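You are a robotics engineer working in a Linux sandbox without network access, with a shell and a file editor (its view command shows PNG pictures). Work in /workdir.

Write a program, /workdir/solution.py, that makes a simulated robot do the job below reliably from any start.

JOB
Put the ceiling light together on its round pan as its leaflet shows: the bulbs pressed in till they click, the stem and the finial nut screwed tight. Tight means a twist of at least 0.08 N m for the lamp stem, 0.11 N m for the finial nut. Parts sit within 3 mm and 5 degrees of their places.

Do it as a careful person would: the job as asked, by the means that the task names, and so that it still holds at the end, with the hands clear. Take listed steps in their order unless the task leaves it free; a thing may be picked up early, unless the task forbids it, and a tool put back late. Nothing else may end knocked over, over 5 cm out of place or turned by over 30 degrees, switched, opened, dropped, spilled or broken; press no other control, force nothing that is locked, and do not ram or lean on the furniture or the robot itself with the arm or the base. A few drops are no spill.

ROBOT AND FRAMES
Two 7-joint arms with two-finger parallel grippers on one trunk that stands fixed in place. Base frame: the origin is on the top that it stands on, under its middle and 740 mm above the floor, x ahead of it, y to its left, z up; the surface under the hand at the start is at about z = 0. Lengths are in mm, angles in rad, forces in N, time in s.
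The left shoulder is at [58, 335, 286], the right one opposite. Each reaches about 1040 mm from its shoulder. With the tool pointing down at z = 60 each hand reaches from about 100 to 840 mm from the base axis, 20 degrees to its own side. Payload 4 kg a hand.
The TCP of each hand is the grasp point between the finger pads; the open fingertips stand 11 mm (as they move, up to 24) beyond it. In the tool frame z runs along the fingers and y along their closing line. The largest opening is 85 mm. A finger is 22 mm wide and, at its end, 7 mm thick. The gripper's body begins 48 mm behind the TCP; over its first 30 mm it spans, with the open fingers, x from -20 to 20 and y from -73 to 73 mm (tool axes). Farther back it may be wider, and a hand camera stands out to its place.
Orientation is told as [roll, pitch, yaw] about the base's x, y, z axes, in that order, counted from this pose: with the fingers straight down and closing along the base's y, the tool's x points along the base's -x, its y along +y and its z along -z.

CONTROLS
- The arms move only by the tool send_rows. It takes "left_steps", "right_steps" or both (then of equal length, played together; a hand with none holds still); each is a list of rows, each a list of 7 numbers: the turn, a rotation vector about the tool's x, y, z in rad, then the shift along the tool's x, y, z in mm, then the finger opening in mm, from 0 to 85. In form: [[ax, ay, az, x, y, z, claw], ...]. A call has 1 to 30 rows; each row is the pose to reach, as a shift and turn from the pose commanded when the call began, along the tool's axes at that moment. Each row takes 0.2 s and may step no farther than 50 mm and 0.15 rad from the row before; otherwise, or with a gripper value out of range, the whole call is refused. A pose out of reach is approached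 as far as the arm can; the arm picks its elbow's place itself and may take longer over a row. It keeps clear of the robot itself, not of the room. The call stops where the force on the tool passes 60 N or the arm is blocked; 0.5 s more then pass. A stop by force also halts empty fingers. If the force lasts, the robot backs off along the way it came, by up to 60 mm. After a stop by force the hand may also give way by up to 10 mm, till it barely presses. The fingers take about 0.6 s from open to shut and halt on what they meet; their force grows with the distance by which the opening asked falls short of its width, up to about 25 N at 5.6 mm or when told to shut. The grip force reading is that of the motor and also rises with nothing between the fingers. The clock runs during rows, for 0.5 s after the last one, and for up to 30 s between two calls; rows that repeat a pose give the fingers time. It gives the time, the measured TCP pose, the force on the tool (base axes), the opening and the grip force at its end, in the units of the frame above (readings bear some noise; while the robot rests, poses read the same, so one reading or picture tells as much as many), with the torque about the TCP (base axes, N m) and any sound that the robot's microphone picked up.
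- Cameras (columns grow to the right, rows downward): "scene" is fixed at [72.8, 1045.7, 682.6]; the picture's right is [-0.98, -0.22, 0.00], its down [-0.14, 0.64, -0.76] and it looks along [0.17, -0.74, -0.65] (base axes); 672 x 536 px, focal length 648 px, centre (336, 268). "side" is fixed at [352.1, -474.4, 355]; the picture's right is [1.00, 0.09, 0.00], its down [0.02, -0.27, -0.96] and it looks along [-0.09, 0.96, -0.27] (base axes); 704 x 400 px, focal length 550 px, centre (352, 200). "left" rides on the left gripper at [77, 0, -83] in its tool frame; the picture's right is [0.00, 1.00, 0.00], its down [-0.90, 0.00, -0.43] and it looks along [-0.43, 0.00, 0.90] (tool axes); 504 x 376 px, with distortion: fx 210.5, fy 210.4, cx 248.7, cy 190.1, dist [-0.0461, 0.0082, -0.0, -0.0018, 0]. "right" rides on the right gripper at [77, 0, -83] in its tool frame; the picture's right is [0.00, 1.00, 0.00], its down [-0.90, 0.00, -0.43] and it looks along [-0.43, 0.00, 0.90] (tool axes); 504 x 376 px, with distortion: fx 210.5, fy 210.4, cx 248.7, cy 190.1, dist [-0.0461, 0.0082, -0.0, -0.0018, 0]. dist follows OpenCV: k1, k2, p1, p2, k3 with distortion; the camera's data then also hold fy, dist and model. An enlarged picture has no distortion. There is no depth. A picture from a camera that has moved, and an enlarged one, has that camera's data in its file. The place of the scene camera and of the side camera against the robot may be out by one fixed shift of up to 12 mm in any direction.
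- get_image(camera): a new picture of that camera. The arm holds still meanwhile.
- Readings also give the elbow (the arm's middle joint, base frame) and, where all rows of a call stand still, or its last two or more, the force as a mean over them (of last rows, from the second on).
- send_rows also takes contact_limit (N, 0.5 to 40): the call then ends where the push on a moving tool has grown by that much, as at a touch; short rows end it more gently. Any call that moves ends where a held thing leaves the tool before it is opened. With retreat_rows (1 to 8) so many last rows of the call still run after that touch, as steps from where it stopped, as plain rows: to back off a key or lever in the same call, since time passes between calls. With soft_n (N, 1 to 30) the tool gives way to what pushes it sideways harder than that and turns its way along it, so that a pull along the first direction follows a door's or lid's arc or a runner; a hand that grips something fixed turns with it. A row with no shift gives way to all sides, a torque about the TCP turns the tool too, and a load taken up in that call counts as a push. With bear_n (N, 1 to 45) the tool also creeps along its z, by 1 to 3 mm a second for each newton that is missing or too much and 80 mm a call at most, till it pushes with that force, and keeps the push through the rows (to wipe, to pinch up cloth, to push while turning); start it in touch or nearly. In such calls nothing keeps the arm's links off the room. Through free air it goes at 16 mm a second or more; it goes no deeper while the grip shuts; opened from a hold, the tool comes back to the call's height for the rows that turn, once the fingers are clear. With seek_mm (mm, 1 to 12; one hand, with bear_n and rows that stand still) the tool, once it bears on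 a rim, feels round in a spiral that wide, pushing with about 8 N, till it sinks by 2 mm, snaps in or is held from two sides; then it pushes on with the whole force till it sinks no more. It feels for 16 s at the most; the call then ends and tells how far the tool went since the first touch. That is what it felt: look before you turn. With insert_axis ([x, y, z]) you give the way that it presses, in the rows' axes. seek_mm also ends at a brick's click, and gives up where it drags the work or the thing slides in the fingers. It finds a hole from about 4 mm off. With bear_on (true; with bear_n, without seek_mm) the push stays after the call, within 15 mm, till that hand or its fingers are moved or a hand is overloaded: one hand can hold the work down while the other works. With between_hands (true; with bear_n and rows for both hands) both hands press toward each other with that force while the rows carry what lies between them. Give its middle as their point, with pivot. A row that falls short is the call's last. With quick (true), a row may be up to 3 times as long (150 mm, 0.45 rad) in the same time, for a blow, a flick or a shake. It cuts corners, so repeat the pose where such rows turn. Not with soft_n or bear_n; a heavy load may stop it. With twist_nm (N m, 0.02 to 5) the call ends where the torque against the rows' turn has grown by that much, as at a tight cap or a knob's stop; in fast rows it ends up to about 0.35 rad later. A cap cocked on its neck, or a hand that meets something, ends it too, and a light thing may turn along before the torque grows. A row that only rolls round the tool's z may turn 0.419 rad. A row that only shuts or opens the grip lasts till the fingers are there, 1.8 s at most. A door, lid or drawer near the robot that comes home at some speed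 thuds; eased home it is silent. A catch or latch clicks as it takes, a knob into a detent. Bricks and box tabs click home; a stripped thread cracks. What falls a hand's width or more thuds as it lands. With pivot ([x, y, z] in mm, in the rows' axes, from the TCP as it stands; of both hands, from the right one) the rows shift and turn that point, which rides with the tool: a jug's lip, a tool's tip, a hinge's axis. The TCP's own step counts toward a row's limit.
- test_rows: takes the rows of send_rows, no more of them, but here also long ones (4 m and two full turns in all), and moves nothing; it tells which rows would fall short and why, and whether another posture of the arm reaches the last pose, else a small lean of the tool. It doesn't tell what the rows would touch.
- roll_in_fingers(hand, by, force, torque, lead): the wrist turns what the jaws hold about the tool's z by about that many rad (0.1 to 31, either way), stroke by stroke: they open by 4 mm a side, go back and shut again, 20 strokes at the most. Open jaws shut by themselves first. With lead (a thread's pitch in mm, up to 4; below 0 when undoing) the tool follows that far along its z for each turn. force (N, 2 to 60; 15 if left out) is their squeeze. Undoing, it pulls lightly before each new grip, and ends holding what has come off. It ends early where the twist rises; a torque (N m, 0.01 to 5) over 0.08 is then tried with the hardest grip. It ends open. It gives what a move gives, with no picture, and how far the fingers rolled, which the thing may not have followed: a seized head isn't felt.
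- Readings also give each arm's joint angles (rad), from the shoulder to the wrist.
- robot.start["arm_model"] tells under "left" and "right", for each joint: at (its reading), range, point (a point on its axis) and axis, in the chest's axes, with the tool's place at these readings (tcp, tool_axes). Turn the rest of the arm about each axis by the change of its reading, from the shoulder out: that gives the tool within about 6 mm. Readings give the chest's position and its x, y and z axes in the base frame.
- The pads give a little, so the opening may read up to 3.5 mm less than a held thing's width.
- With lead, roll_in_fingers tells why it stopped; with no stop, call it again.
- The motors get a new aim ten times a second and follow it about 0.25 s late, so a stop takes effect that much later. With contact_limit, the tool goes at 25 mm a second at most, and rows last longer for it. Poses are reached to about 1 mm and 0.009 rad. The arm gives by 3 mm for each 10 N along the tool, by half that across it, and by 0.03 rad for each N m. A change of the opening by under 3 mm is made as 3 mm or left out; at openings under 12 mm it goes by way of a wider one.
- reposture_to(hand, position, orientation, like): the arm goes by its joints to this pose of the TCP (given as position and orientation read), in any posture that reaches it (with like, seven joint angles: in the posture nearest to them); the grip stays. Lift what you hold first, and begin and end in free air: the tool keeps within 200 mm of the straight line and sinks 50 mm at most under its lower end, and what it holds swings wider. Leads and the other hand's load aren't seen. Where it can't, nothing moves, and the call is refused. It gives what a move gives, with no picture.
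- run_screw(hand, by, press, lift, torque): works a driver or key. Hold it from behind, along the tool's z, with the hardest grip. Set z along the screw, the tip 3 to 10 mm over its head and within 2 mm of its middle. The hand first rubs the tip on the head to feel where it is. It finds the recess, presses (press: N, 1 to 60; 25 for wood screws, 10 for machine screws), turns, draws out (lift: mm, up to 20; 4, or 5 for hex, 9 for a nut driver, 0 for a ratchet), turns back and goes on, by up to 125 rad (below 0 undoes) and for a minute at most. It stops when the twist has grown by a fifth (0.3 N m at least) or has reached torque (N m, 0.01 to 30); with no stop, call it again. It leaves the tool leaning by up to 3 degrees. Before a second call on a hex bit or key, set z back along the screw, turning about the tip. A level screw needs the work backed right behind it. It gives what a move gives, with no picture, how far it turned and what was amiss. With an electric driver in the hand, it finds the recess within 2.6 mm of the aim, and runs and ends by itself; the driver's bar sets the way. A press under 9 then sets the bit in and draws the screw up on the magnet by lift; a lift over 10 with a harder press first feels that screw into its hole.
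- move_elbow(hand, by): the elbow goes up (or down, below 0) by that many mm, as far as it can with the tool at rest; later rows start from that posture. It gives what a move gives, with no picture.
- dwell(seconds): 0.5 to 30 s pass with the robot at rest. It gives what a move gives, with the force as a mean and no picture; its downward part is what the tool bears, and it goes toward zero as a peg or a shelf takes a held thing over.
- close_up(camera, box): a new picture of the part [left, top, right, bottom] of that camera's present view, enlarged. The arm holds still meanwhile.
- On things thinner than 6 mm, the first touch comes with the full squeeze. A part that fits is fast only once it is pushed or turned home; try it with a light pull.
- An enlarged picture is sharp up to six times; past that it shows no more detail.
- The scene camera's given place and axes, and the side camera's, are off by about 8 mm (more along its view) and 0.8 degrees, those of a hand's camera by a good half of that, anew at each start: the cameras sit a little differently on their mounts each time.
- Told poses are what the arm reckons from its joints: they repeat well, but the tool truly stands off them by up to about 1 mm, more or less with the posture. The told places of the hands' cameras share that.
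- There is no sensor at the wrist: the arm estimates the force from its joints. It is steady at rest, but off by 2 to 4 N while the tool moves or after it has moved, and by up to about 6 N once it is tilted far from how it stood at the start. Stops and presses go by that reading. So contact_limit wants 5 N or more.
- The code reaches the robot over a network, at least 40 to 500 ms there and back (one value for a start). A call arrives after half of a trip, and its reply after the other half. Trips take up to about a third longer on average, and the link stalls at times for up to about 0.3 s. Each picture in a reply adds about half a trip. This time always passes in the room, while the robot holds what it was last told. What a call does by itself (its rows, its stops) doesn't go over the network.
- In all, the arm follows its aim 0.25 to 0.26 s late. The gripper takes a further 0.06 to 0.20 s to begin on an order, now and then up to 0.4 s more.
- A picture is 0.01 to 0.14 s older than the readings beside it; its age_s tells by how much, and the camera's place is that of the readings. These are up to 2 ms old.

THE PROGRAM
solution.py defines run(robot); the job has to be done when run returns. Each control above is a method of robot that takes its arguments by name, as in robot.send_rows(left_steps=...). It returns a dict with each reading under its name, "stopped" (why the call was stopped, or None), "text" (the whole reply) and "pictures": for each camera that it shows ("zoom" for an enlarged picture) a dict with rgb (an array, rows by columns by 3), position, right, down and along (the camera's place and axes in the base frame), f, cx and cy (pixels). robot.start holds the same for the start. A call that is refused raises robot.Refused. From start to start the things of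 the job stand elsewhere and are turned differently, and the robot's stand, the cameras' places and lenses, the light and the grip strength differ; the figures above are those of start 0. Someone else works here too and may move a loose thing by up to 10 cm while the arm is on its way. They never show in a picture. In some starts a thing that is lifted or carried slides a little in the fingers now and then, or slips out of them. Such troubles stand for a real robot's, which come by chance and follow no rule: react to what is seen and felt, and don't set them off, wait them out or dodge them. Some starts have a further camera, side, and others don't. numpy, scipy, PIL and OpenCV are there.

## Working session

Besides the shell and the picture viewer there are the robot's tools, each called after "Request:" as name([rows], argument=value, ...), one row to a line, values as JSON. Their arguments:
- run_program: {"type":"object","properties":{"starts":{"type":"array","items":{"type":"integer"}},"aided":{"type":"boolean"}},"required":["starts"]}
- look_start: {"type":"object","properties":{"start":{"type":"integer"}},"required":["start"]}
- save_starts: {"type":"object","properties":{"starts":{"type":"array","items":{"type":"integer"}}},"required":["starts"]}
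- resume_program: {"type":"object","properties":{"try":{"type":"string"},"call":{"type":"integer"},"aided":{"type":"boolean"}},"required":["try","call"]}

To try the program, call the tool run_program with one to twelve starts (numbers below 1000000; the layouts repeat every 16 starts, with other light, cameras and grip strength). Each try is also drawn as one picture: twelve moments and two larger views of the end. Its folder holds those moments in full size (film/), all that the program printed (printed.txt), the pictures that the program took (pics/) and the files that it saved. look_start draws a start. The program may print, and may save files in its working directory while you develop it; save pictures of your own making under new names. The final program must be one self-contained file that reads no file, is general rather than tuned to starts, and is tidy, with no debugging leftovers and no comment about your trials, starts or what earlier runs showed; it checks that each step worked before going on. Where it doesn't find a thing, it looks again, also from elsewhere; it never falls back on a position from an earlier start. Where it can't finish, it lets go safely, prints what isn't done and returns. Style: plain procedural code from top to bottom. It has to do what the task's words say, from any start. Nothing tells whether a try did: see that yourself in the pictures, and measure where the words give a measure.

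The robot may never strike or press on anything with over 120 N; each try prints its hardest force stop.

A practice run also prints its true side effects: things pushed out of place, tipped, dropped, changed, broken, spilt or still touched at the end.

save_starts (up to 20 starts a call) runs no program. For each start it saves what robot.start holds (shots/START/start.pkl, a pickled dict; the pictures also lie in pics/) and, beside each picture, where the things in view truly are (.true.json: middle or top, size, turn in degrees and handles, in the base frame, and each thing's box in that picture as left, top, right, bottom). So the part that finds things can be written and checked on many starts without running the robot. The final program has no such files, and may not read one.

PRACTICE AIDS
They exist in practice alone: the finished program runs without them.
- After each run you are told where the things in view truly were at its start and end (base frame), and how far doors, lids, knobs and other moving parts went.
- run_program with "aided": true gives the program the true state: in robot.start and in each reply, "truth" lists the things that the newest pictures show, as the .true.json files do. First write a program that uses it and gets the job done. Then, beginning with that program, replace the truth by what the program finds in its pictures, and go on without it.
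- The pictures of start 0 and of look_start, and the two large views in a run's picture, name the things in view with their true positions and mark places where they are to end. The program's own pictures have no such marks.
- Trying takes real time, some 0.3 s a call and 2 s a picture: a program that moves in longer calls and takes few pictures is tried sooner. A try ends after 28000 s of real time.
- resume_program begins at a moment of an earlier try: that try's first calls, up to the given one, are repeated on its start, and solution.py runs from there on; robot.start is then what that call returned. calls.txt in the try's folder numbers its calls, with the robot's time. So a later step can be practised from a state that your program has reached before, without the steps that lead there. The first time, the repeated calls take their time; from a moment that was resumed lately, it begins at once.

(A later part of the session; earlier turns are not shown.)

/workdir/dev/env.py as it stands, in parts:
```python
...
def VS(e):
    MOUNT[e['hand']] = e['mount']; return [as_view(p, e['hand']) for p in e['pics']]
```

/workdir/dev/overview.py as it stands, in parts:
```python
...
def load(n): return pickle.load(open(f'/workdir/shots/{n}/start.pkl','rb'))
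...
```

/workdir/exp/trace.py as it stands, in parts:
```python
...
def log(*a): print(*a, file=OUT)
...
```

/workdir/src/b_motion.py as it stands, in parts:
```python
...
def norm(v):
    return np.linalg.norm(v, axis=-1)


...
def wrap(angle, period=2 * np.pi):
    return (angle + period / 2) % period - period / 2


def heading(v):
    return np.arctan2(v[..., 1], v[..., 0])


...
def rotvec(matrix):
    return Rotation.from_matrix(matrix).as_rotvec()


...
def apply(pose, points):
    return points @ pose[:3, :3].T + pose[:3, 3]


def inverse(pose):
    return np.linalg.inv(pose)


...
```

View /workdir/view/a.png

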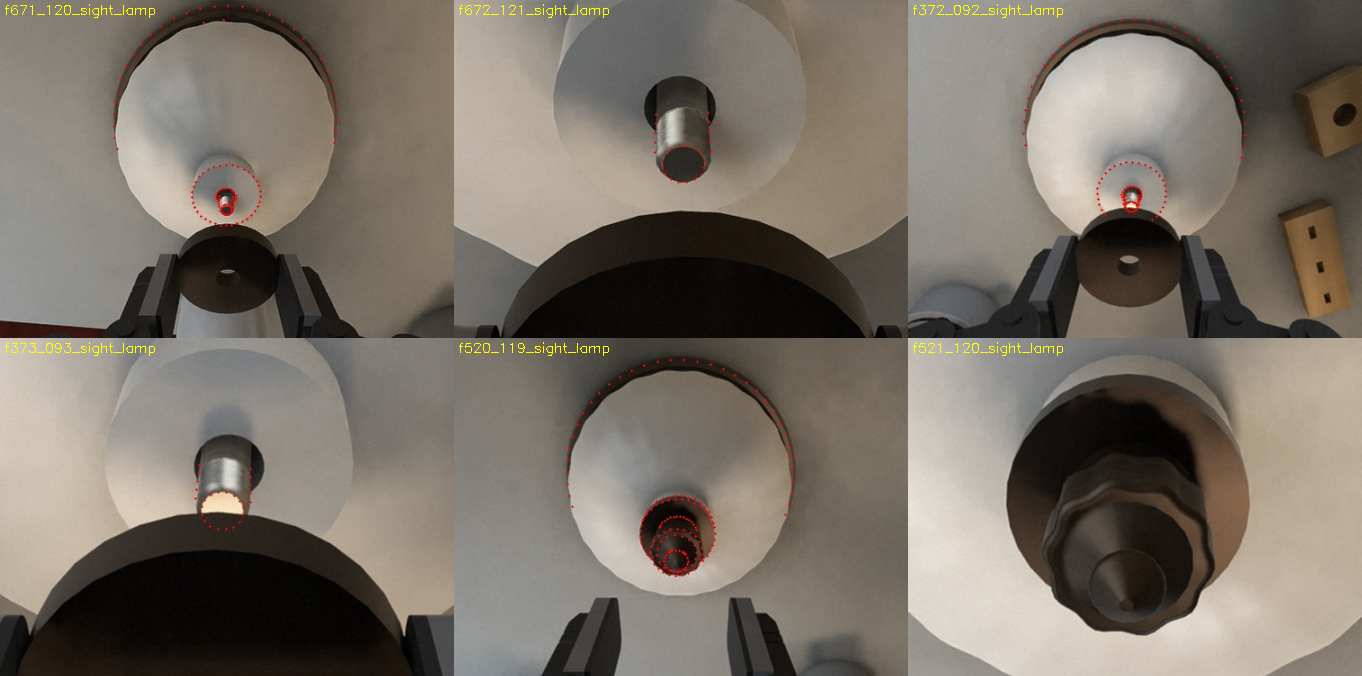

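```bash
cd /workdir && for r in 32 42; do echo "--- $r"; sed -n "/== pick \['refl/,/== pick \['stem/p" runs/026_start$r/log.txt | grep -E "lamp share|rel |high|contact_limit|hover share|TROUBLE|==|plan" | grep -v "recover" | cut -c1-125 | sed 's/send{.contact_limit.: /feel/; s/      fit //' | awk '/== fit_load/{p=1} /== pick/{p=0; print} p||/TROUBLE/'; done
```

```text
--- 32
== pick ['reflector'] after call 89
== fit_load ['right'] after call 100
f103_001_sight_lamp share 0.71 [236.7, 348.8, 0.0] [0.0, -0.0, -96.5] moved [-0.3, -0.2, 0.0]
f104_002_sight_lamp share 0.56 [236.8, 348.8, 0.1] [-0.0, -0.0, -96.5] moved [0.1, -0.0, 0.0]
      rel [-4.6, 0.0, 47.6] [0.9, 173.1, 0.0] tilt 0.1
      rel [-4.6, 0.0, 47.4] [0.7, 173.0, 0.0] tilt 0.1
f110_009_hover share 0.72 [237.4, 349.2, 0.3] [-0.0, -0.0, -96.6] moved [0.6, 0.4, 0.3]
   #112 181.3 feel6} r [238.3, 349.3, 56.3] [0.0, 0.12, -1.69] w27.6 F[1.3, 0.2, 1.6] q3 -0.4 q7 -0.0 stopp
   high 0.6
f115_010_sight_lamp share 0.84 [237.5, 349.2, 0.3] [-0.0, -0.0, -96.4] moved [0.1, 0.0, 0.0]
f116_011_sight_lamp share 0.68 [237.4, 349.2, 0.4] [-0.0, -0.0, -96.5] moved [-0.1, -0.1, 0.1]
== pick ['bulb'] after call 117
== fit_load ['left'] after call 143
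f146_021_sight_lamp share 0.81 [238.0, 349.9, 0.3] [-0.0, -0.0, -96.7] moved [-0.3, -0.3, -0.1]
f147_022_sight_lamp share 0.59 [238.0, 349.9, 0.3] [-0.0, -0.0, -96.7] moved [-0.0, -0.0, -0.0]
      rel [5.9, 0.0, 59.0] [-105.3, -139.2, 6.2] tilt 0.2
   #150 242.3 feel6} l [265.0, 383.8, 85.3] [-0.0, -0.12, -2.98] w20.8 F[1.6, -2.0, 1.6] q3 0.2 q7 0.2 stop
   high 7.0
!! TROUBLE in fit_load: the bulb didn't go down into its place
== fit_load ['left'] after call 156
      rel [5.6, -0.1, 59.1] [-112.8, -133.9, 6.2] tilt 0.4
f169_029_sight_lamp share 0.79 [237.1, 350.2, -0.0] [-0.0, -0.0, -96.2] moved [0.1, 0.3, -0.3]
f170_030_sight_lamp share 0.53 [237.2, 350.2, -0.0] [-0.0, -0.0, -96.2] moved [0.0, 0.0, -0.0]
      rel [6.6, -0.0, 61.5] [-112.3, -133.3, 7.1] tilt 0.9
   #173 285.6 feel6} l [264.6, 384.8, 82.2] [-0.0, -0.13, -3.07] w20.8 F[3.2, -1.3, 1.6] q3 0.2 q7 0.3 stop
   high 1.7
   #174 286.8 feel18} l [264.3, 384.7, 81.0] [-0.0, -0.13, -3.07] w20.8 F[2.4, -0.5, -0.8] q3 0.2 q7 0.3 st
f177_034_sight_lamp share 0.91 [237.3, 350.4, -0.1] [-0.0, -0.0, -96.1] moved [0.1, 0.2, -0.1]
f178_035_sight_lamp share 0.55 [237.3, 350.4, -0.1] [-0.0, -0.0, -96.1] moved [0.0, 0.0, 0.0]
== pick ['bulb'] after call 179
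== pick ['bulb'] after call 196
== fit_load ['right'] after call 228
f231_046_sight_lamp share 0.80 [236.8, 349.8, 0.1] [-0.0, 0.0, -95.9] moved [0.5, -0.6, 0.1]
f232_047_sight_lamp share 0.58 [236.7, 349.7, -0.0] [-0.0, 0.0, -95.8] moved [-0.1, -0.1, -0.1]
      rel [-0.5, -0.3, 58.4] [-141.2, 111.6, 0.6] tilt 0.6
   #235 405.1 feel6} r [255.7, 311.0, 79.0] [0.0, -0.01, -3.01] w20.8 F[-0.6, 0.8, 0.4] q3 -0.0 q7 -1.1 sto
   high 1.9
   #236 406.3 feel18} r [255.8, 311.2, 78.7] [0.0, -0.01, -3.01] w20.8 F[-2.3, -4.0, 12.4] q3 -0.0 q7 -1.1 
   #237 407.4 feel26} r [255.3, 311.2, 77.7] [0.0, -0.0, -3.01] w20.8 F[-4.5, -9.5, 24.3] q3 -0.0 q7 -1.1  
f240_051_sight_lamp share 0.78 [236.8, 349.8, 0.0] [-0.0, 0.0, -96.1] moved [0.2, 0.1, 0.0]
f241_052_sight_lamp share 0.42 [236.6, 349.8, -0.1] [-0.0, 0.0, -95.8] moved [-0.2, -0.0, -0.2]
== pick ['bulb'] after call 242
== pick ['bulb'] after call 261
!! TROUBLE in sight_part: the bulb isn't where it was
== pick ['bulb'] after call 340
== pick ['bulb'] after call 354
== fit_load ['right'] after call 382
!! TROUBLE in hover: the right arm stopped on its way: row 1 (row 1: the arm would meet the other arm; short by 41.0 mm and 0
== fit_load ['right'] after call 393
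      rel [-9.8, 0.8, 60.6] [-36.7, 165.0, -3.8] tilt 4.3
f408_068_sight_lamp share 0.63 [236.9, 349.9, 0.2] [0.0, -0.0, -96.1] moved [0.5, -0.0, 0.1]
f409_069_sight_lamp share 0.47 [236.8, 349.8, -0.2] [-0.0, -0.0, -96.1] moved [-0.1, -0.1, -0.3]
      rel [-8.0, 0.9, 60.4] [-36.7, 165.3, -3.9] tilt 0.3
   #412 732.2 feel6} r [193.9, 353.3, 102.8] [-0.0, 0.19, -1.24] w20.4 F[-0.3, 0.6, 1.5] q3 -0.1 q7 0.6 sto
   high 23.4
!! TROUBLE in fit_load: the bulb didn't go down into its place
== fit_load ['right'] after call 421
      rel [-11.3, -1.4, 59.7] [62.9, 154.1, 8.7] tilt 3.7
!! TROUBLE in hover: the right arm stopped on its way: row 1 (row 1: the arm would meet the other arm; short by 38.0 mm and 0
== put_down ['right'] after call 442
   #448 815.8 feel6} r [349.9, 257.1, 76.3] [0.01, 0.26, -1.82] w20.4 F[0.8, -0.8, 0.1] q3 -0.3 q7 0.0 stop
== pick ['bulb'] after call 518
== fit_load ['right'] after call 545
f548_084_sight_lamp share 0.72 [237.2, 349.6, 0.2] [0.0, -0.0, -96.0] moved [-0.2, -0.2, -0.1]
f549_085_sight_lamp share 0.56 [236.8, 349.8, 0.2] [0.0, -0.0, -95.9] moved [-0.3, 0.2, 0.0]
      rel [-6.5, 0.1, 58.9] [178.0, 16.6, 9.2] tilt 1.8
   #552 995.0 feel6} r [194.9, 356.0, 86.9] [-0.0, 0.11, -1.5] w20.8 F[1.1, 1.5, -0.2] q3 -0.4 q7 0.1 stopp
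   high 8.6
!! TROUBLE in fit_load: the bulb didn't go down into its place
== fit_load ['right'] after call 559
      rel [-7.6, 0.1, 58.8] [178.0, 14.8, 11.3] tilt 1.3
f572_092_sight_lamp share 0.76 [236.9, 349.1, -1.0] [0.0, -0.0, -96.0] moved [0.1, -0.7, -1.2]
f573_093_sight_lamp share 0.54 [236.4, 349.4, -0.9] [-0.0, -0.0, -96.0] moved [-0.5, 0.3, 0.1]
      rel [-7.7, -0.1, 62.5] [178.5, 14.9, 10.1] tilt 0.9
   #576 1045.5 feel6} r [193.8, 355.3, 83.2] [0.0, 0.12, -1.51] w20.4 F[1.6, 1.4, 0.3] q3 0.0 q7 0.3 stoppe
   high 2.4
   #577 1046.6 feel18} r [194.0, 355.7, 82.9] [0.0, 0.11, -1.51] w20.4 F[0.3, -3.6, 11.7] q3 0.0 q7 0.3  
   #578 1047.8 feel26} r [194.1, 356.0, 81.4] [0.0, 0.12, -1.51] w20.4 F[-0.6, -9.1, 22.7] q3 0.0 q7 0.3  {
f581_097_sight_lamp share 0.73 [236.7, 350.1, 0.1] [0.0, -0.0, -95.8] moved [0.3, -0.2, 1.0]
f582_098_sight_lamp share 0.51 [236.6, 350.2, -0.0] [0.0, -0.0, -95.9] moved [-0.2, 0.1, -0.2]
== pick ['stem'] after call 583
--- 42
== pick ['reflector'] after call 89
== fit_load ['left'] after call 98
f102_001_sight_lamp share 0.72 [222.4, 467.1, -0.5] [-0.0, 0.0, 175.3] moved [-1.0, -0.3, -0.6]
f103_002_sight_lamp share 0.59 [222.5, 467.2, -0.4] [-0.0, 0.0, 175.4] moved [0.1, 0.1, 0.1]
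      rel [13.4, -0.5, 58.7] [114.8, -125.2, -14.5] tilt 1.0
      rel [13.4, -0.5, 58.7] [115.0, -125.0, -14.5] tilt 0.0
f109_009_hover share 0.84 [223.2, 467.4, 0.1] [-0.0, 0.0, 175.3] moved [0.7, 0.2, 0.5]
   #111 185.2 feel6} l [223.8, 468.7, 90.3] [0.01, -0.23, -1.74] w28.8 F[-1.8, 0.7, -0.6] q3 0.4 q7 -0.1 st
   high 22.1
!! TROUBLE in fit_load: the reflector didn't go down into its place
== fit_load ['left'] after call 117
f120_010_sight_lamp share 0.72 [222.8, 467.6, -0.9] [-0.0, 0.0, 175.3] moved [-0.5, -0.8, -0.9]
f121_011_sight_lamp share 0.58 [222.8, 467.6, -0.8] [-0.0, 0.0, 175.3] moved [0.0, 0.0, 0.0]
      rel [12.4, -0.4, 58.9] [115.4, -126.1, -13.0] tilt 1.5
      rel [12.5, -0.3, 58.8] [115.6, -125.9, -13.1] tilt 0.0
f127_018_hover share 0.88 [223.0, 467.1, 0.2] [-0.0, 0.0, 175.3] moved [0.3, -0.5, 1.0]
   #129 208.7 feel6} l [222.9, 468.3, 68.5] [0.01, -0.21, -1.74] w28.8 F[-1.2, 0.5, 0.7] q3 0.4 q7 0.0 stop
   high 0.2
f132_019_sight_lamp share 0.88 [223.2, 467.7, 0.2] [-0.0, 0.0, 175.4] moved [0.1, -0.4, 0.0]
f133_020_sight_lamp share 0.72 [223.1, 467.4, -0.1] [-0.0, 0.0, 175.3] moved [-0.1, -0.3, -0.3]
== pick ['bulb'] after call 134
== fit_load ['left'] after call 164
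f168_030_sight_lamp share 0.68 [223.3, 467.3, 0.1] [-0.0, 0.0, 175.4] moved [0.2, -0.1, 0.2]
f169_031_sight_lamp share 0.44 [223.2, 467.2, 0.0] [-0.0, 0.0, 175.3] moved [-0.1, -0.1, -0.1]
      rel [-1.7, 0.1, 59.7] [-126.4, -126.5, 2.0] tilt 1.6
   #172 291.7 feel6} l [226.6, 514.5, 89.3] [-0.0, -0.03, -1.64] w20.9 F[-0.6, -1.9, 0.9] q3 0.4 q7 -0.3 st
   high 10.8
!! TROUBLE in fit_load: the bulb didn't go down into its place
== fit_load ['left'] after call 178
      rel [-3.3, 0.7, 59.7] [138.5, 114.4, 0.2] tilt 2.0
f192_038_sight_lamp share 0.68 [223.5, 467.3, 0.2] [-0.0, 0.0, 175.5] moved [-0.7, 0.1, 0.2]
f193_039_sight_lamp share 0.51 [223.3, 467.1, -0.1] [-0.0, 0.0, 175.3] moved [-0.2, -0.2, -0.3]
      rel [-1.8, 0.1, 60.0] [-138.0, -113.9, 2.5] tilt 2.2
   #196 340.3 feel6} l [227.8, 513.5, 79.8] [-0.0, -0.03, -1.84] w20.9 F[-0.8, 0.4, -0.2] q3 0.3 q7 -0.1 st
   high 1.2
   #197 341.7 feel18} l [227.2, 513.2, 78.4] [-0.0, -0.03, -1.84] w20.9 F[-1.3, 0.0, -1.7] q3 0.3 q7 -0.1 s
f200_043_sight_lamp share 0.77 [223.5, 467.5, 0.3] [-0.0, 0.0, 175.3] moved [0.2, 0.4, 0.4]
f201_044_sight_lamp share 0.45 [223.3, 467.1, 0.0] [-0.0, 0.0, 175.2] moved [-0.2, -0.3, -0.3]
== pick ['bulb'] after call 202
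== fit_load ['right'] after call 229
!! TROUBLE in hover: the right arm stopped on its way: row 1 (row 1: the arm would meet the other arm; short by 39.0 mm and 0
== fit_load ['right'] after call 240
      rel [-20.1, 0.0, 57.1] [-81.0, 138.0, -16.0] tilt 1.6
f255_057_sight_lamp share 0.75 [222.9, 467.5, 0.8] [-0.0, 0.0, 175.7] moved [-0.4, -0.6, 0.7]
f256_058_sight_lamp share 0.54 [222.8, 467.4, 0.7] [-0.0, 0.0, 175.3] moved [-0.0, -0.2, -0.0]
      rel [-21.0, 0.0, 59.3] [-80.9, 137.9, -16.0] tilt 0.1
   #259 465.1 feel6} r [256.4, 440.7, 85.2] [-0.0, 0.39, -2.16] w20.5 F[0.2, -0.8, 1.2] q3 -0.4 q7 -0.6 sto
   high 2.8
   #260 466.4 feel18} r [256.5, 441.0, 85.0] [-0.0, 0.39, -2.16] w20.5 F[-0.9, -5.6, 10.8] q3 -0.4 q7 -0.6 
   #261 467.6 feel26} r [257.2, 441.2, 83.8] [-0.0, 0.4, -2.16] w20.5 F[-2.2, -9.8, 18.6] q3 -0.4 q7 -0.6  
f264_062_sight_lamp share 0.75 [223.0, 467.8, 0.8] [-0.0, -0.0, 175.8] moved [0.2, 0.4, 0.1]
f265_063_sight_lamp share 0.47 [223.5, 467.7, 1.7] [-0.0, -0.0, 175.3] moved [0.5, -0.1, 0.8]
== pick ['bulb'] after call 266
== pick ['bulb'] after call 285
== fit_load ['left'] after call 322
f326_074_sight_lamp share 0.78 [223.7, 467.3, -0.1] [-0.0, -0.0, 175.3] moved [0.2, -0.4, -1.7]
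f327_075_sight_lamp share 0.63 [223.8, 467.3, -0.1] [-0.0, -0.0, 175.2] moved [0.1, -0.0, 0.0]
      rel [14.3, 0.0, 62.6] [-158.6, -67.0, 22.8] tilt 1.9
   #330 611.6 feel6} l [187.3, 451.8, 84.6] [-0.0, -0.28, -2.43] w20.5 F[-1.9, 0.4, 1.5] q3 0.5 q7 0.4 stop
   high 1.8
   #331 612.8 feel18} l [186.6, 451.1, 83.5] [-0.0, -0.28, -2.43] w20.5 F[-2.8, -0.3, 0.4] q3 0.5 q7 0.4 st
f334_079_sight_lamp share 0.77 [223.7, 467.5, -0.2] [-0.0, -0.0, 175.3] moved [-0.1, 0.2, -0.1]
f335_080_sight_lamp share 0.52 [223.8, 467.4, -0.2] [-0.0, -0.0, 175.2] moved [0.0, -0.1, 0.0]
== pick ['stem'] after call 336
```

```bash
cd /workdir && cat > /tmp/t4.py <<'E'
exec(open('dev/env.py').read())
for r in (32,33,34,35,38,39,42):
    L=pickle.load(open(f'runs/026_start{r}/log.pkl','rb'))['fits']
    groups={}
    for e in L:
        if 'sight_load' in e['name'] and e['load'] and list(e['load'].values())[0]['kind']=='bulb': groups.setdefault(e['name'][:4],[]).append(e)
    for k,g in groups.items():
        e=g[0]; h=list(e['load'])[0]
        b=g[int(np.argmax([g[0]['share'],g[1]['share']-.02,g[2]['share']-.06]))]
        role='viewer' if h!=e['hand'] else 'giver' if abs(e['load'][h]['pose'][2,2])<.4 else 'own'
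        d=np.degrees(rotvec(e['start'][:3,:3].T@b['pose'][:3,:3]))
        eye=apply(inverse(b['pose']),VS(e)[0]['camera'][:3,3])
        if role=='viewer': print(r,k,role,[round(x['share'],2) for x in g],'droll %.1f'%d[2],'dtilt %.1f'%norm(d[:2]),'rolls',[round(float(np.degrees(wrap(rotvec(b['pose'][:3,:3].T@x['pose'][:3,:3])[2],np.pi))),1) for x in g],'eye az %.0f'%np.degrees(wrap(heading(eye),np.pi)))
E
python3 /tmp/t4.py; grep -B6 "meet the other" runs/026_start32/log.txt | cut -c1-150 | head -24
```

```text
32 f140 viewer [np.float64(0.75), np.float64(0.75), np.float64(0.75)] droll -0.8 dtilt 0.4 rolls [0.0, -0.1, -0.1] eye az -19
32 f163 viewer [np.float64(0.78), np.float64(0.69), np.float64(0.71)] droll 6.0 dtilt 0.4 rolls [0.0, -34.6, -34.6] eye az 53
32 f225 viewer [np.float64(0.79), np.float64(0.79), np.float64(0.79)] droll 1.6 dtilt 0.2 rolls [0.0, 0.0, 0.0] eye az 13
32 f377 viewer [np.float64(0.51), np.float64(0.86), np.float64(0.86)] droll -0.1 dtilt 0.1 rolls [-2.8, 0.0, -0.0] eye az -9
32 f402 viewer [np.float64(0.55), np.float64(0.73), np.float64(0.72)] droll 80.0 dtilt 4.7 rolls [-80.7, 0.0, 0.4] eye az 69
32 f428 viewer [np.float64(0.31), np.float64(0.53), np.float64(0.5)] droll 69.5 dtilt 4.0 rolls [-70.7, 0.0, 0.7] eye az 4
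32 f542 viewer [np.float64(0.76), np.float64(0.75), np.float64(0.75)] droll 4.4 dtilt 1.5 rolls [0.0, 0.8, 0.8] eye az 90
32 f566 viewer [np.float64(0.86), np.float64(0.85), np.float64(0.87)] droll 1.1 dtilt 1.3 rolls [-0.0, 0.2, 0.2] eye az 60
33 f139 viewer [np.float64(0.65), np.float64(0.67), np.float64(0.67)] droll -0.1 dtilt 0.0 rolls [0.0, -0.1, -0.1] eye az -13
33 f198 viewer [np.float64(0.69), np.float64(0.68), np.float64(0.68)] droll 1.3 dtilt 0.5 rolls [0.0, 0.0, 0.0] eye az 43
33 f253 viewer [np.float64(0.75), np.float64(0.75), np.float64(0.75)] droll 0.1 dtilt 0.0 rolls [0.0, -0.1, -0.1] eye az -85
34 f147 viewer [np.float64(0.82), np.float64(0.82), np.float64(0.82)] droll 0.0 dtilt 0.3 rolls [0.0, 0.0, 0.0] eye az -18
34 f189 viewer [np.float64(0.8), np.float64(0.8), np.float64(0.8)] droll -0.5 dtilt 0.1 rolls [0.0, -0.0, -0.0] eye az -19
34 f231 viewer [np.float64(0.81), np.float64(0.81), np.float64(0.81)] droll -0.1 dtilt 0.4 rolls [0.0, 0.0, -0.0] eye az -17
35 f139 viewer [np.float64(0.81), np.float64(0.81), np.float64(0.81)] droll -0.4 dtilt 0.3 rolls [0.0, 0.0, 0.0] eye az 0
35 f202 viewer [np.float64(0.81), np.float64(0.83), np.float64(0.83)] droll -0.0 dtilt 0.1 rolls [0.0, -0.0, -0.0] eye az 9
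35 f258 viewer [np.float64(0.79), np.float64(0.78), np.float64(0.78)] droll 0.3 dtilt 0.0 rolls [0.0, 0.0, 0.0] eye az 10
38 f168 viewer [np.float64(0.84), np.float64(0.83), np.float64(0.83)] droll 0.1 dtilt 0.0 rolls [0.0, -0.0, -0.0] eye az -11
38 f212 viewer [np.float64(0.83), np.float64(0.83), np.float64(0.83)] droll -0.6 dtilt 0.3 rolls [0.0, 0.0, 0.0] eye az 7
38 f275 viewer [np.float64(0.79), np.float64(0.79), np.float64(0.79)] droll -0.4 dtilt 0.2 rolls [0.0, 0.0, 0.0] eye az -11
39 f224 viewer [np.float64(0.8), np.float64(0.79), np.float64(0.8)] droll 0.5 dtilt 0.0 rolls [0.0, 0.0, 0.0] eye az -27
39 f268 viewer [np.float64(0.82), np.float64(0.84), np.float64(0.84)] droll 0.4 dtilt 0.1 rolls [-0.1, 0.0, -0.0] eye az 20
39 f341 viewer [np.float64(0.78), np.float64(0.81), np.float64(0.81)] droll 0.5 dtilt 0.1 rolls [-0.2, 0.0, 0.0] eye az 30
42 f161 viewer [np.float64(0.48), np.float64(0.75), np.float64(0.75)] droll -0.1 dtilt 0.1 rolls [-1.4, -0.0, -0.0] eye az 2
42 f185 viewer [np.float64(0.77), np.float64(0.78), np.float64(0.78)] droll 11.0 dtilt 2.0 rolls [0.0, -0.0, -0.1] eye az 36
42 f226 viewer [np.float64(0.81), np.float64(0.8), np.float64(0.8)] droll 0.1 dtilt 0.2 rolls [0.0, -0.0, -0.0] eye az -21
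42 f249 viewer [np.float64(0.56), np.float64(0.85), np.float64(0.85)] droll -0.9 dtilt 1.6 rolls [0.4, 0.0, -0.0] eye az 15
42 f315 viewer [np.float64(0.8), np.float64(0.79), np.float64(0.79)] droll -0.8 dtilt 0.1 rolls [0.0, 0.0, 0.0] eye az -10
   #379 665.2 send l [260.0, 698.7, 331.2] [0.0, 0.0, -2.24] w28.4 F[0.5, -2.6, 1.0] q3 0.9 q7 0.5  
   #380 666.0 send l [259.9, 698.7, 331.2] [-0.0, 0.0, -2.24] w28.4 F[0.6, -2.7, 1.1] q3 0.9 q7 0.5  
   #381 669.1 repo l [260.6, 700.2, 329.9] [0.0, -0.0, -2.24] w28.8 F[2.6, -1.1, -0.2] q3 0.0 q7 0.2  
   #382 669.9 send l [260.6, 700.2, 329.7] [0.0, -0.0, -2.24] w28.4 F[2.6, -1.1, -0.2] q3 0.0 q7 0.2  
== fit_load ['right'] after call 382
   #383 674.5 send r [193.8, 341.5, 253.0] [0.0, 0.13, -2.99] w20.8 F[0.5, 1.5, 1.0] q3 0.5 q7 -1.2  
   #384 675.3 send r [193.0, 342.3, 250.9] [0.0, 0.13, -2.99] w20.8 F[0.4, 1.4, -0.3] q3 0.5 q7 -1.2  {'right hand out of reach, approached as far as 
!! TROUBLE in hover: the right arm stopped on its way: row 1 (row 1: the arm would meet the other arm; short by 41.0 mm and 0.0 rad)
--
      fit f428_075_sight_load share 0.50 [374.8, 3.2, 213.7] [30.2, 37.8, -88.5] moved [0.1, 4.9, 1.7]
      rel [-11.3, -1.4, 59.7] [62.9, 154.1, 8.7] tilt 3.7
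   #429 772.4 send l [316.6, 383.3, 330.7] [0.14, -0.35, -1.94] w28.4 F[3.8, -3.0, 0.3] q3 -0.1 q7 -0.6  
   #430 775.9 send l [258.1, 699.7, 331.9] [0.0, 0.0, -2.24] w28.4 F[2.3, -1.4, 0.9] q3 0.1 q7 0.2  
   #431 776.7 send l [258.2, 699.5, 331.8] [0.0, 0.01, -2.24] w28.4 F[2.4, -1.3, 0.9] q3 0.1 q7 0.2  
   #432 781.1 send r [191.4, 350.0, 255.8] [0.01, 0.25, -2.45] w20.4 F[-0.6, 1.3, -0.7] q3 0.3 q7 -0.7  
   #433 782.6 send r [190.9, 351.4, 248.8] [0.01, 0.25, -2.45] w20.4 F[0.9, -0.1, 0.8] q3 0.3 q7 -0.7  {'right hand out of reach, approached as far as
!! TROUBLE in hover: the right arm stopped on its way: row 1 (row 1: the arm would meet the other arm; short by 38.0 mm and 0.0 rad)
```

```bash
cd /workdir && wc -l src/*.py exp/trace.py build.py && cat build.py exp/trace.py
```

```text
   35 src/a_head.py
  212 src/b_motion.py
  161 src/c_vision.py
   35 src/d_calib.py
  151 src/e_parts.py
  137 src/f_survey.py
  103 src/g_world.py
  129 src/h_plan.py
  331 src/i_steps.py
   80 src/j_run.py
   67 exp/trace.py
    4 build.py
 1445 total
import sys, glob
parts = sorted(glob.glob('/workdir/src/*.py')) + ['/workdir/' + a for a in sys.argv[1:]]
open('/workdir/solution.py', 'w').write(''.join(open(p).read() for p in parts))
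import py_compile; py_compile.compile('/workdir/solution.py', cfile='/tmp/x.pyc', doraise=True)


# ======== tracing for practice runs
import pickle, time, traceback, copy
OUT = open('log.txt', 'a', buffering=1); LOG = []; CALLS = [0]; DEPTH = []
def log(*a): print(*a, file=OUT)
def P(pose): return f"{np.round(pose[:3, 3], 1).tolist()} {np.round(np.degrees(rotvec(pose[:3, :3])), 1).tolist()}"
class Spy:
    def __init__(self, robot): self.robot = robot; self.start = robot.start
    def __getattr__(self, name):
        fn = getattr(self.robot, name)
        if not callable(fn) or name == 'Refused': return fn
        def call(**kw):
            CALLS[0] += 1
            try: r = fn(**kw)
            except self.robot.Refused as e: log(f'!! REFUSED #{CALLS[0]} {name}: {e}'); raise
            if name != 'close_up':
                h = kw.get('hand') or ('left' if 'left_steps' in kw else 'right')
                extra = {k: v for k, v in r.items() if not k.startswith(('left_', 'right_', 'left joints', 'right joints', 'chest', 'truth', 'pictures', 'text', 'stopped')) and k != 't'}
                opt = {k: v for k, v in kw.items() if k in ('contact_limit', 'bear_n', 'seek_mm')}
                log(f"   #{CALLS[0]} {r['t']} {name[:4]}{opt or ''} {h[0]} {r[h + '_position']} {np.round(r[h + '_orientation'], 2).tolist()} w{r[h + '_width']} F{r[h + '_ft_force']} q3 {r[h + '_joint angles'][2]:.1f} q7 {r[h + '_joint angles'][6]:.1f}", (r['stopped'] or '').replace('; the commanded pose now lies on the row\'s line, as far along as the tool got', '').replace('the force on the tool changed by as much as was asked', 'touch'), extra or '')
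            return r
        return call
_as_view = as_view
def as_view(picture, hand): return dict(_as_view(picture, hand), picture=picture, call=CALLS[0])
_fit_part = fit_part
def fit_part(views, outline_of, pose, *a, **k):
    out, share = _fit_part(views, outline_of, pose, *a, **k)
    if DEPTH and DEPTH[-1] in ('sight_part', 'sight_load', 'sight_lamp', 'hand_over', 'hover'):
        name = f"f{views[-1]['call']:03d}_{len(LOG):03d}_{DEPTH[-1]}"; v = views[-1]
        im = np.ascontiguousarray(v['picture']['rgb'].copy())
        for u in project(v, seen_outline(outline_of, out, v)[:, :3]):
            if abs(u).max() < 5000: cv2.circle(im, tuple(np.round(u).astype(int)), 1, (255, 0, 0), -1)
        cv2.imwrite(name + '.jpg', im[..., ::-1])
        LOG.append(dict(name=name, pics=[v['picture'] for v in views], hand=v['hand'], mount=MOUNT[v['hand']], start=pose, pose=out, share=share, tools={h: told(h) for h in HANDS}, load=copy.deepcopy(LOAD), fitted=list(FITTED), pan=ROOM['pan']))
        log(f"      fit {name} share {share:.2f} {P(out)} moved {np.round(out[:3, 3] - pose[:3, 3], 1).tolist()}")
    return out, share
def state(): return copy.deepcopy(dict(AIM=AIM, CLAW=CLAW, MOUNT=MOUNT, LENS=LENS, LOAD=LOAD, LOOSE=LOOSE, MISSED=MISSED, FITTED=FITTED, ROOM=ROOM))
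STATES = {}
def traced_call(name):
    fn = globals()[name]
    def call(*a, **k):
        words = [x for x in a if isinstance(x, str)]
        if name in ('pick', 'hand_over', 'fit_load', 'put_down', 'recover', 'shift_pan'): log(f"== {name} {words} after call {CALLS[0]}"); STATES[CALLS[0]] = state()
        DEPTH.append(name); t0 = time.process_time()
        try: out = fn(*a, **k)
        except Trouble as e:
            if not getattr(e, 'told', 0): log(f"!! TROUBLE in {name}: {e}"); e.told = 1
            raise
        finally: DEPTH.pop()
        if name == 'plan': log(f"   plan {a[0]['kind']} {P(a[0]['pose'])}: cost {out[0]:.2f} {out[1]} width {out[3]} spot {None if out[4] is None else np.round(out[4][:2, 3])}")
        if name == 'measure_mount': log('   mount', words, out, P(inverse(CAMERA) @ MOUNT[a[0]]))
        if name == 'map_table': log('   MAP pan', P(ROOM['pan']), *[f"\n      {t['kind']} {np.round(middle(*t.values()), 1).tolist()}" for t in LOOSE])
        if name == 'sight_load': log('      rel', P(LOAD[a[1]]['pose']), f'tilt {np.degrees(out):.1f}')
        if name == 'set_on_lamp': log(f'   high {out[1]:.1f}')
        if name == 'survey':
            SURVEYS.append([dict(pic=v['picture'], hand=v['hand'], mount=MOUNT[v['hand']]) for v in out])
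        return out
    globals()[name] = call
SURVEYS = []
for _n in ('pick', 'hand_over', 'fit_load', 'put_down', 'plan', 'measure_mount', 'map_table', 'sight_part', 'sight_load', 'sight_lamp', 'set_on_lamp', 'survey', 'recover', 'shift_pan', 'find_pan', 'hover', 'show_load'):
    if _n in globals(): traced_call(_n)
_run = run
def run(robot):
    try: _run(Spy(robot))
    except Exception: log(traceback.format_exc()); print('CRASH', traceback.format_exc()[-300:])
    finally: pickle.dump(dict(fits=LOG, states=STATES, surveys=SURVEYS), open('log.pkl', 'wb'))
```

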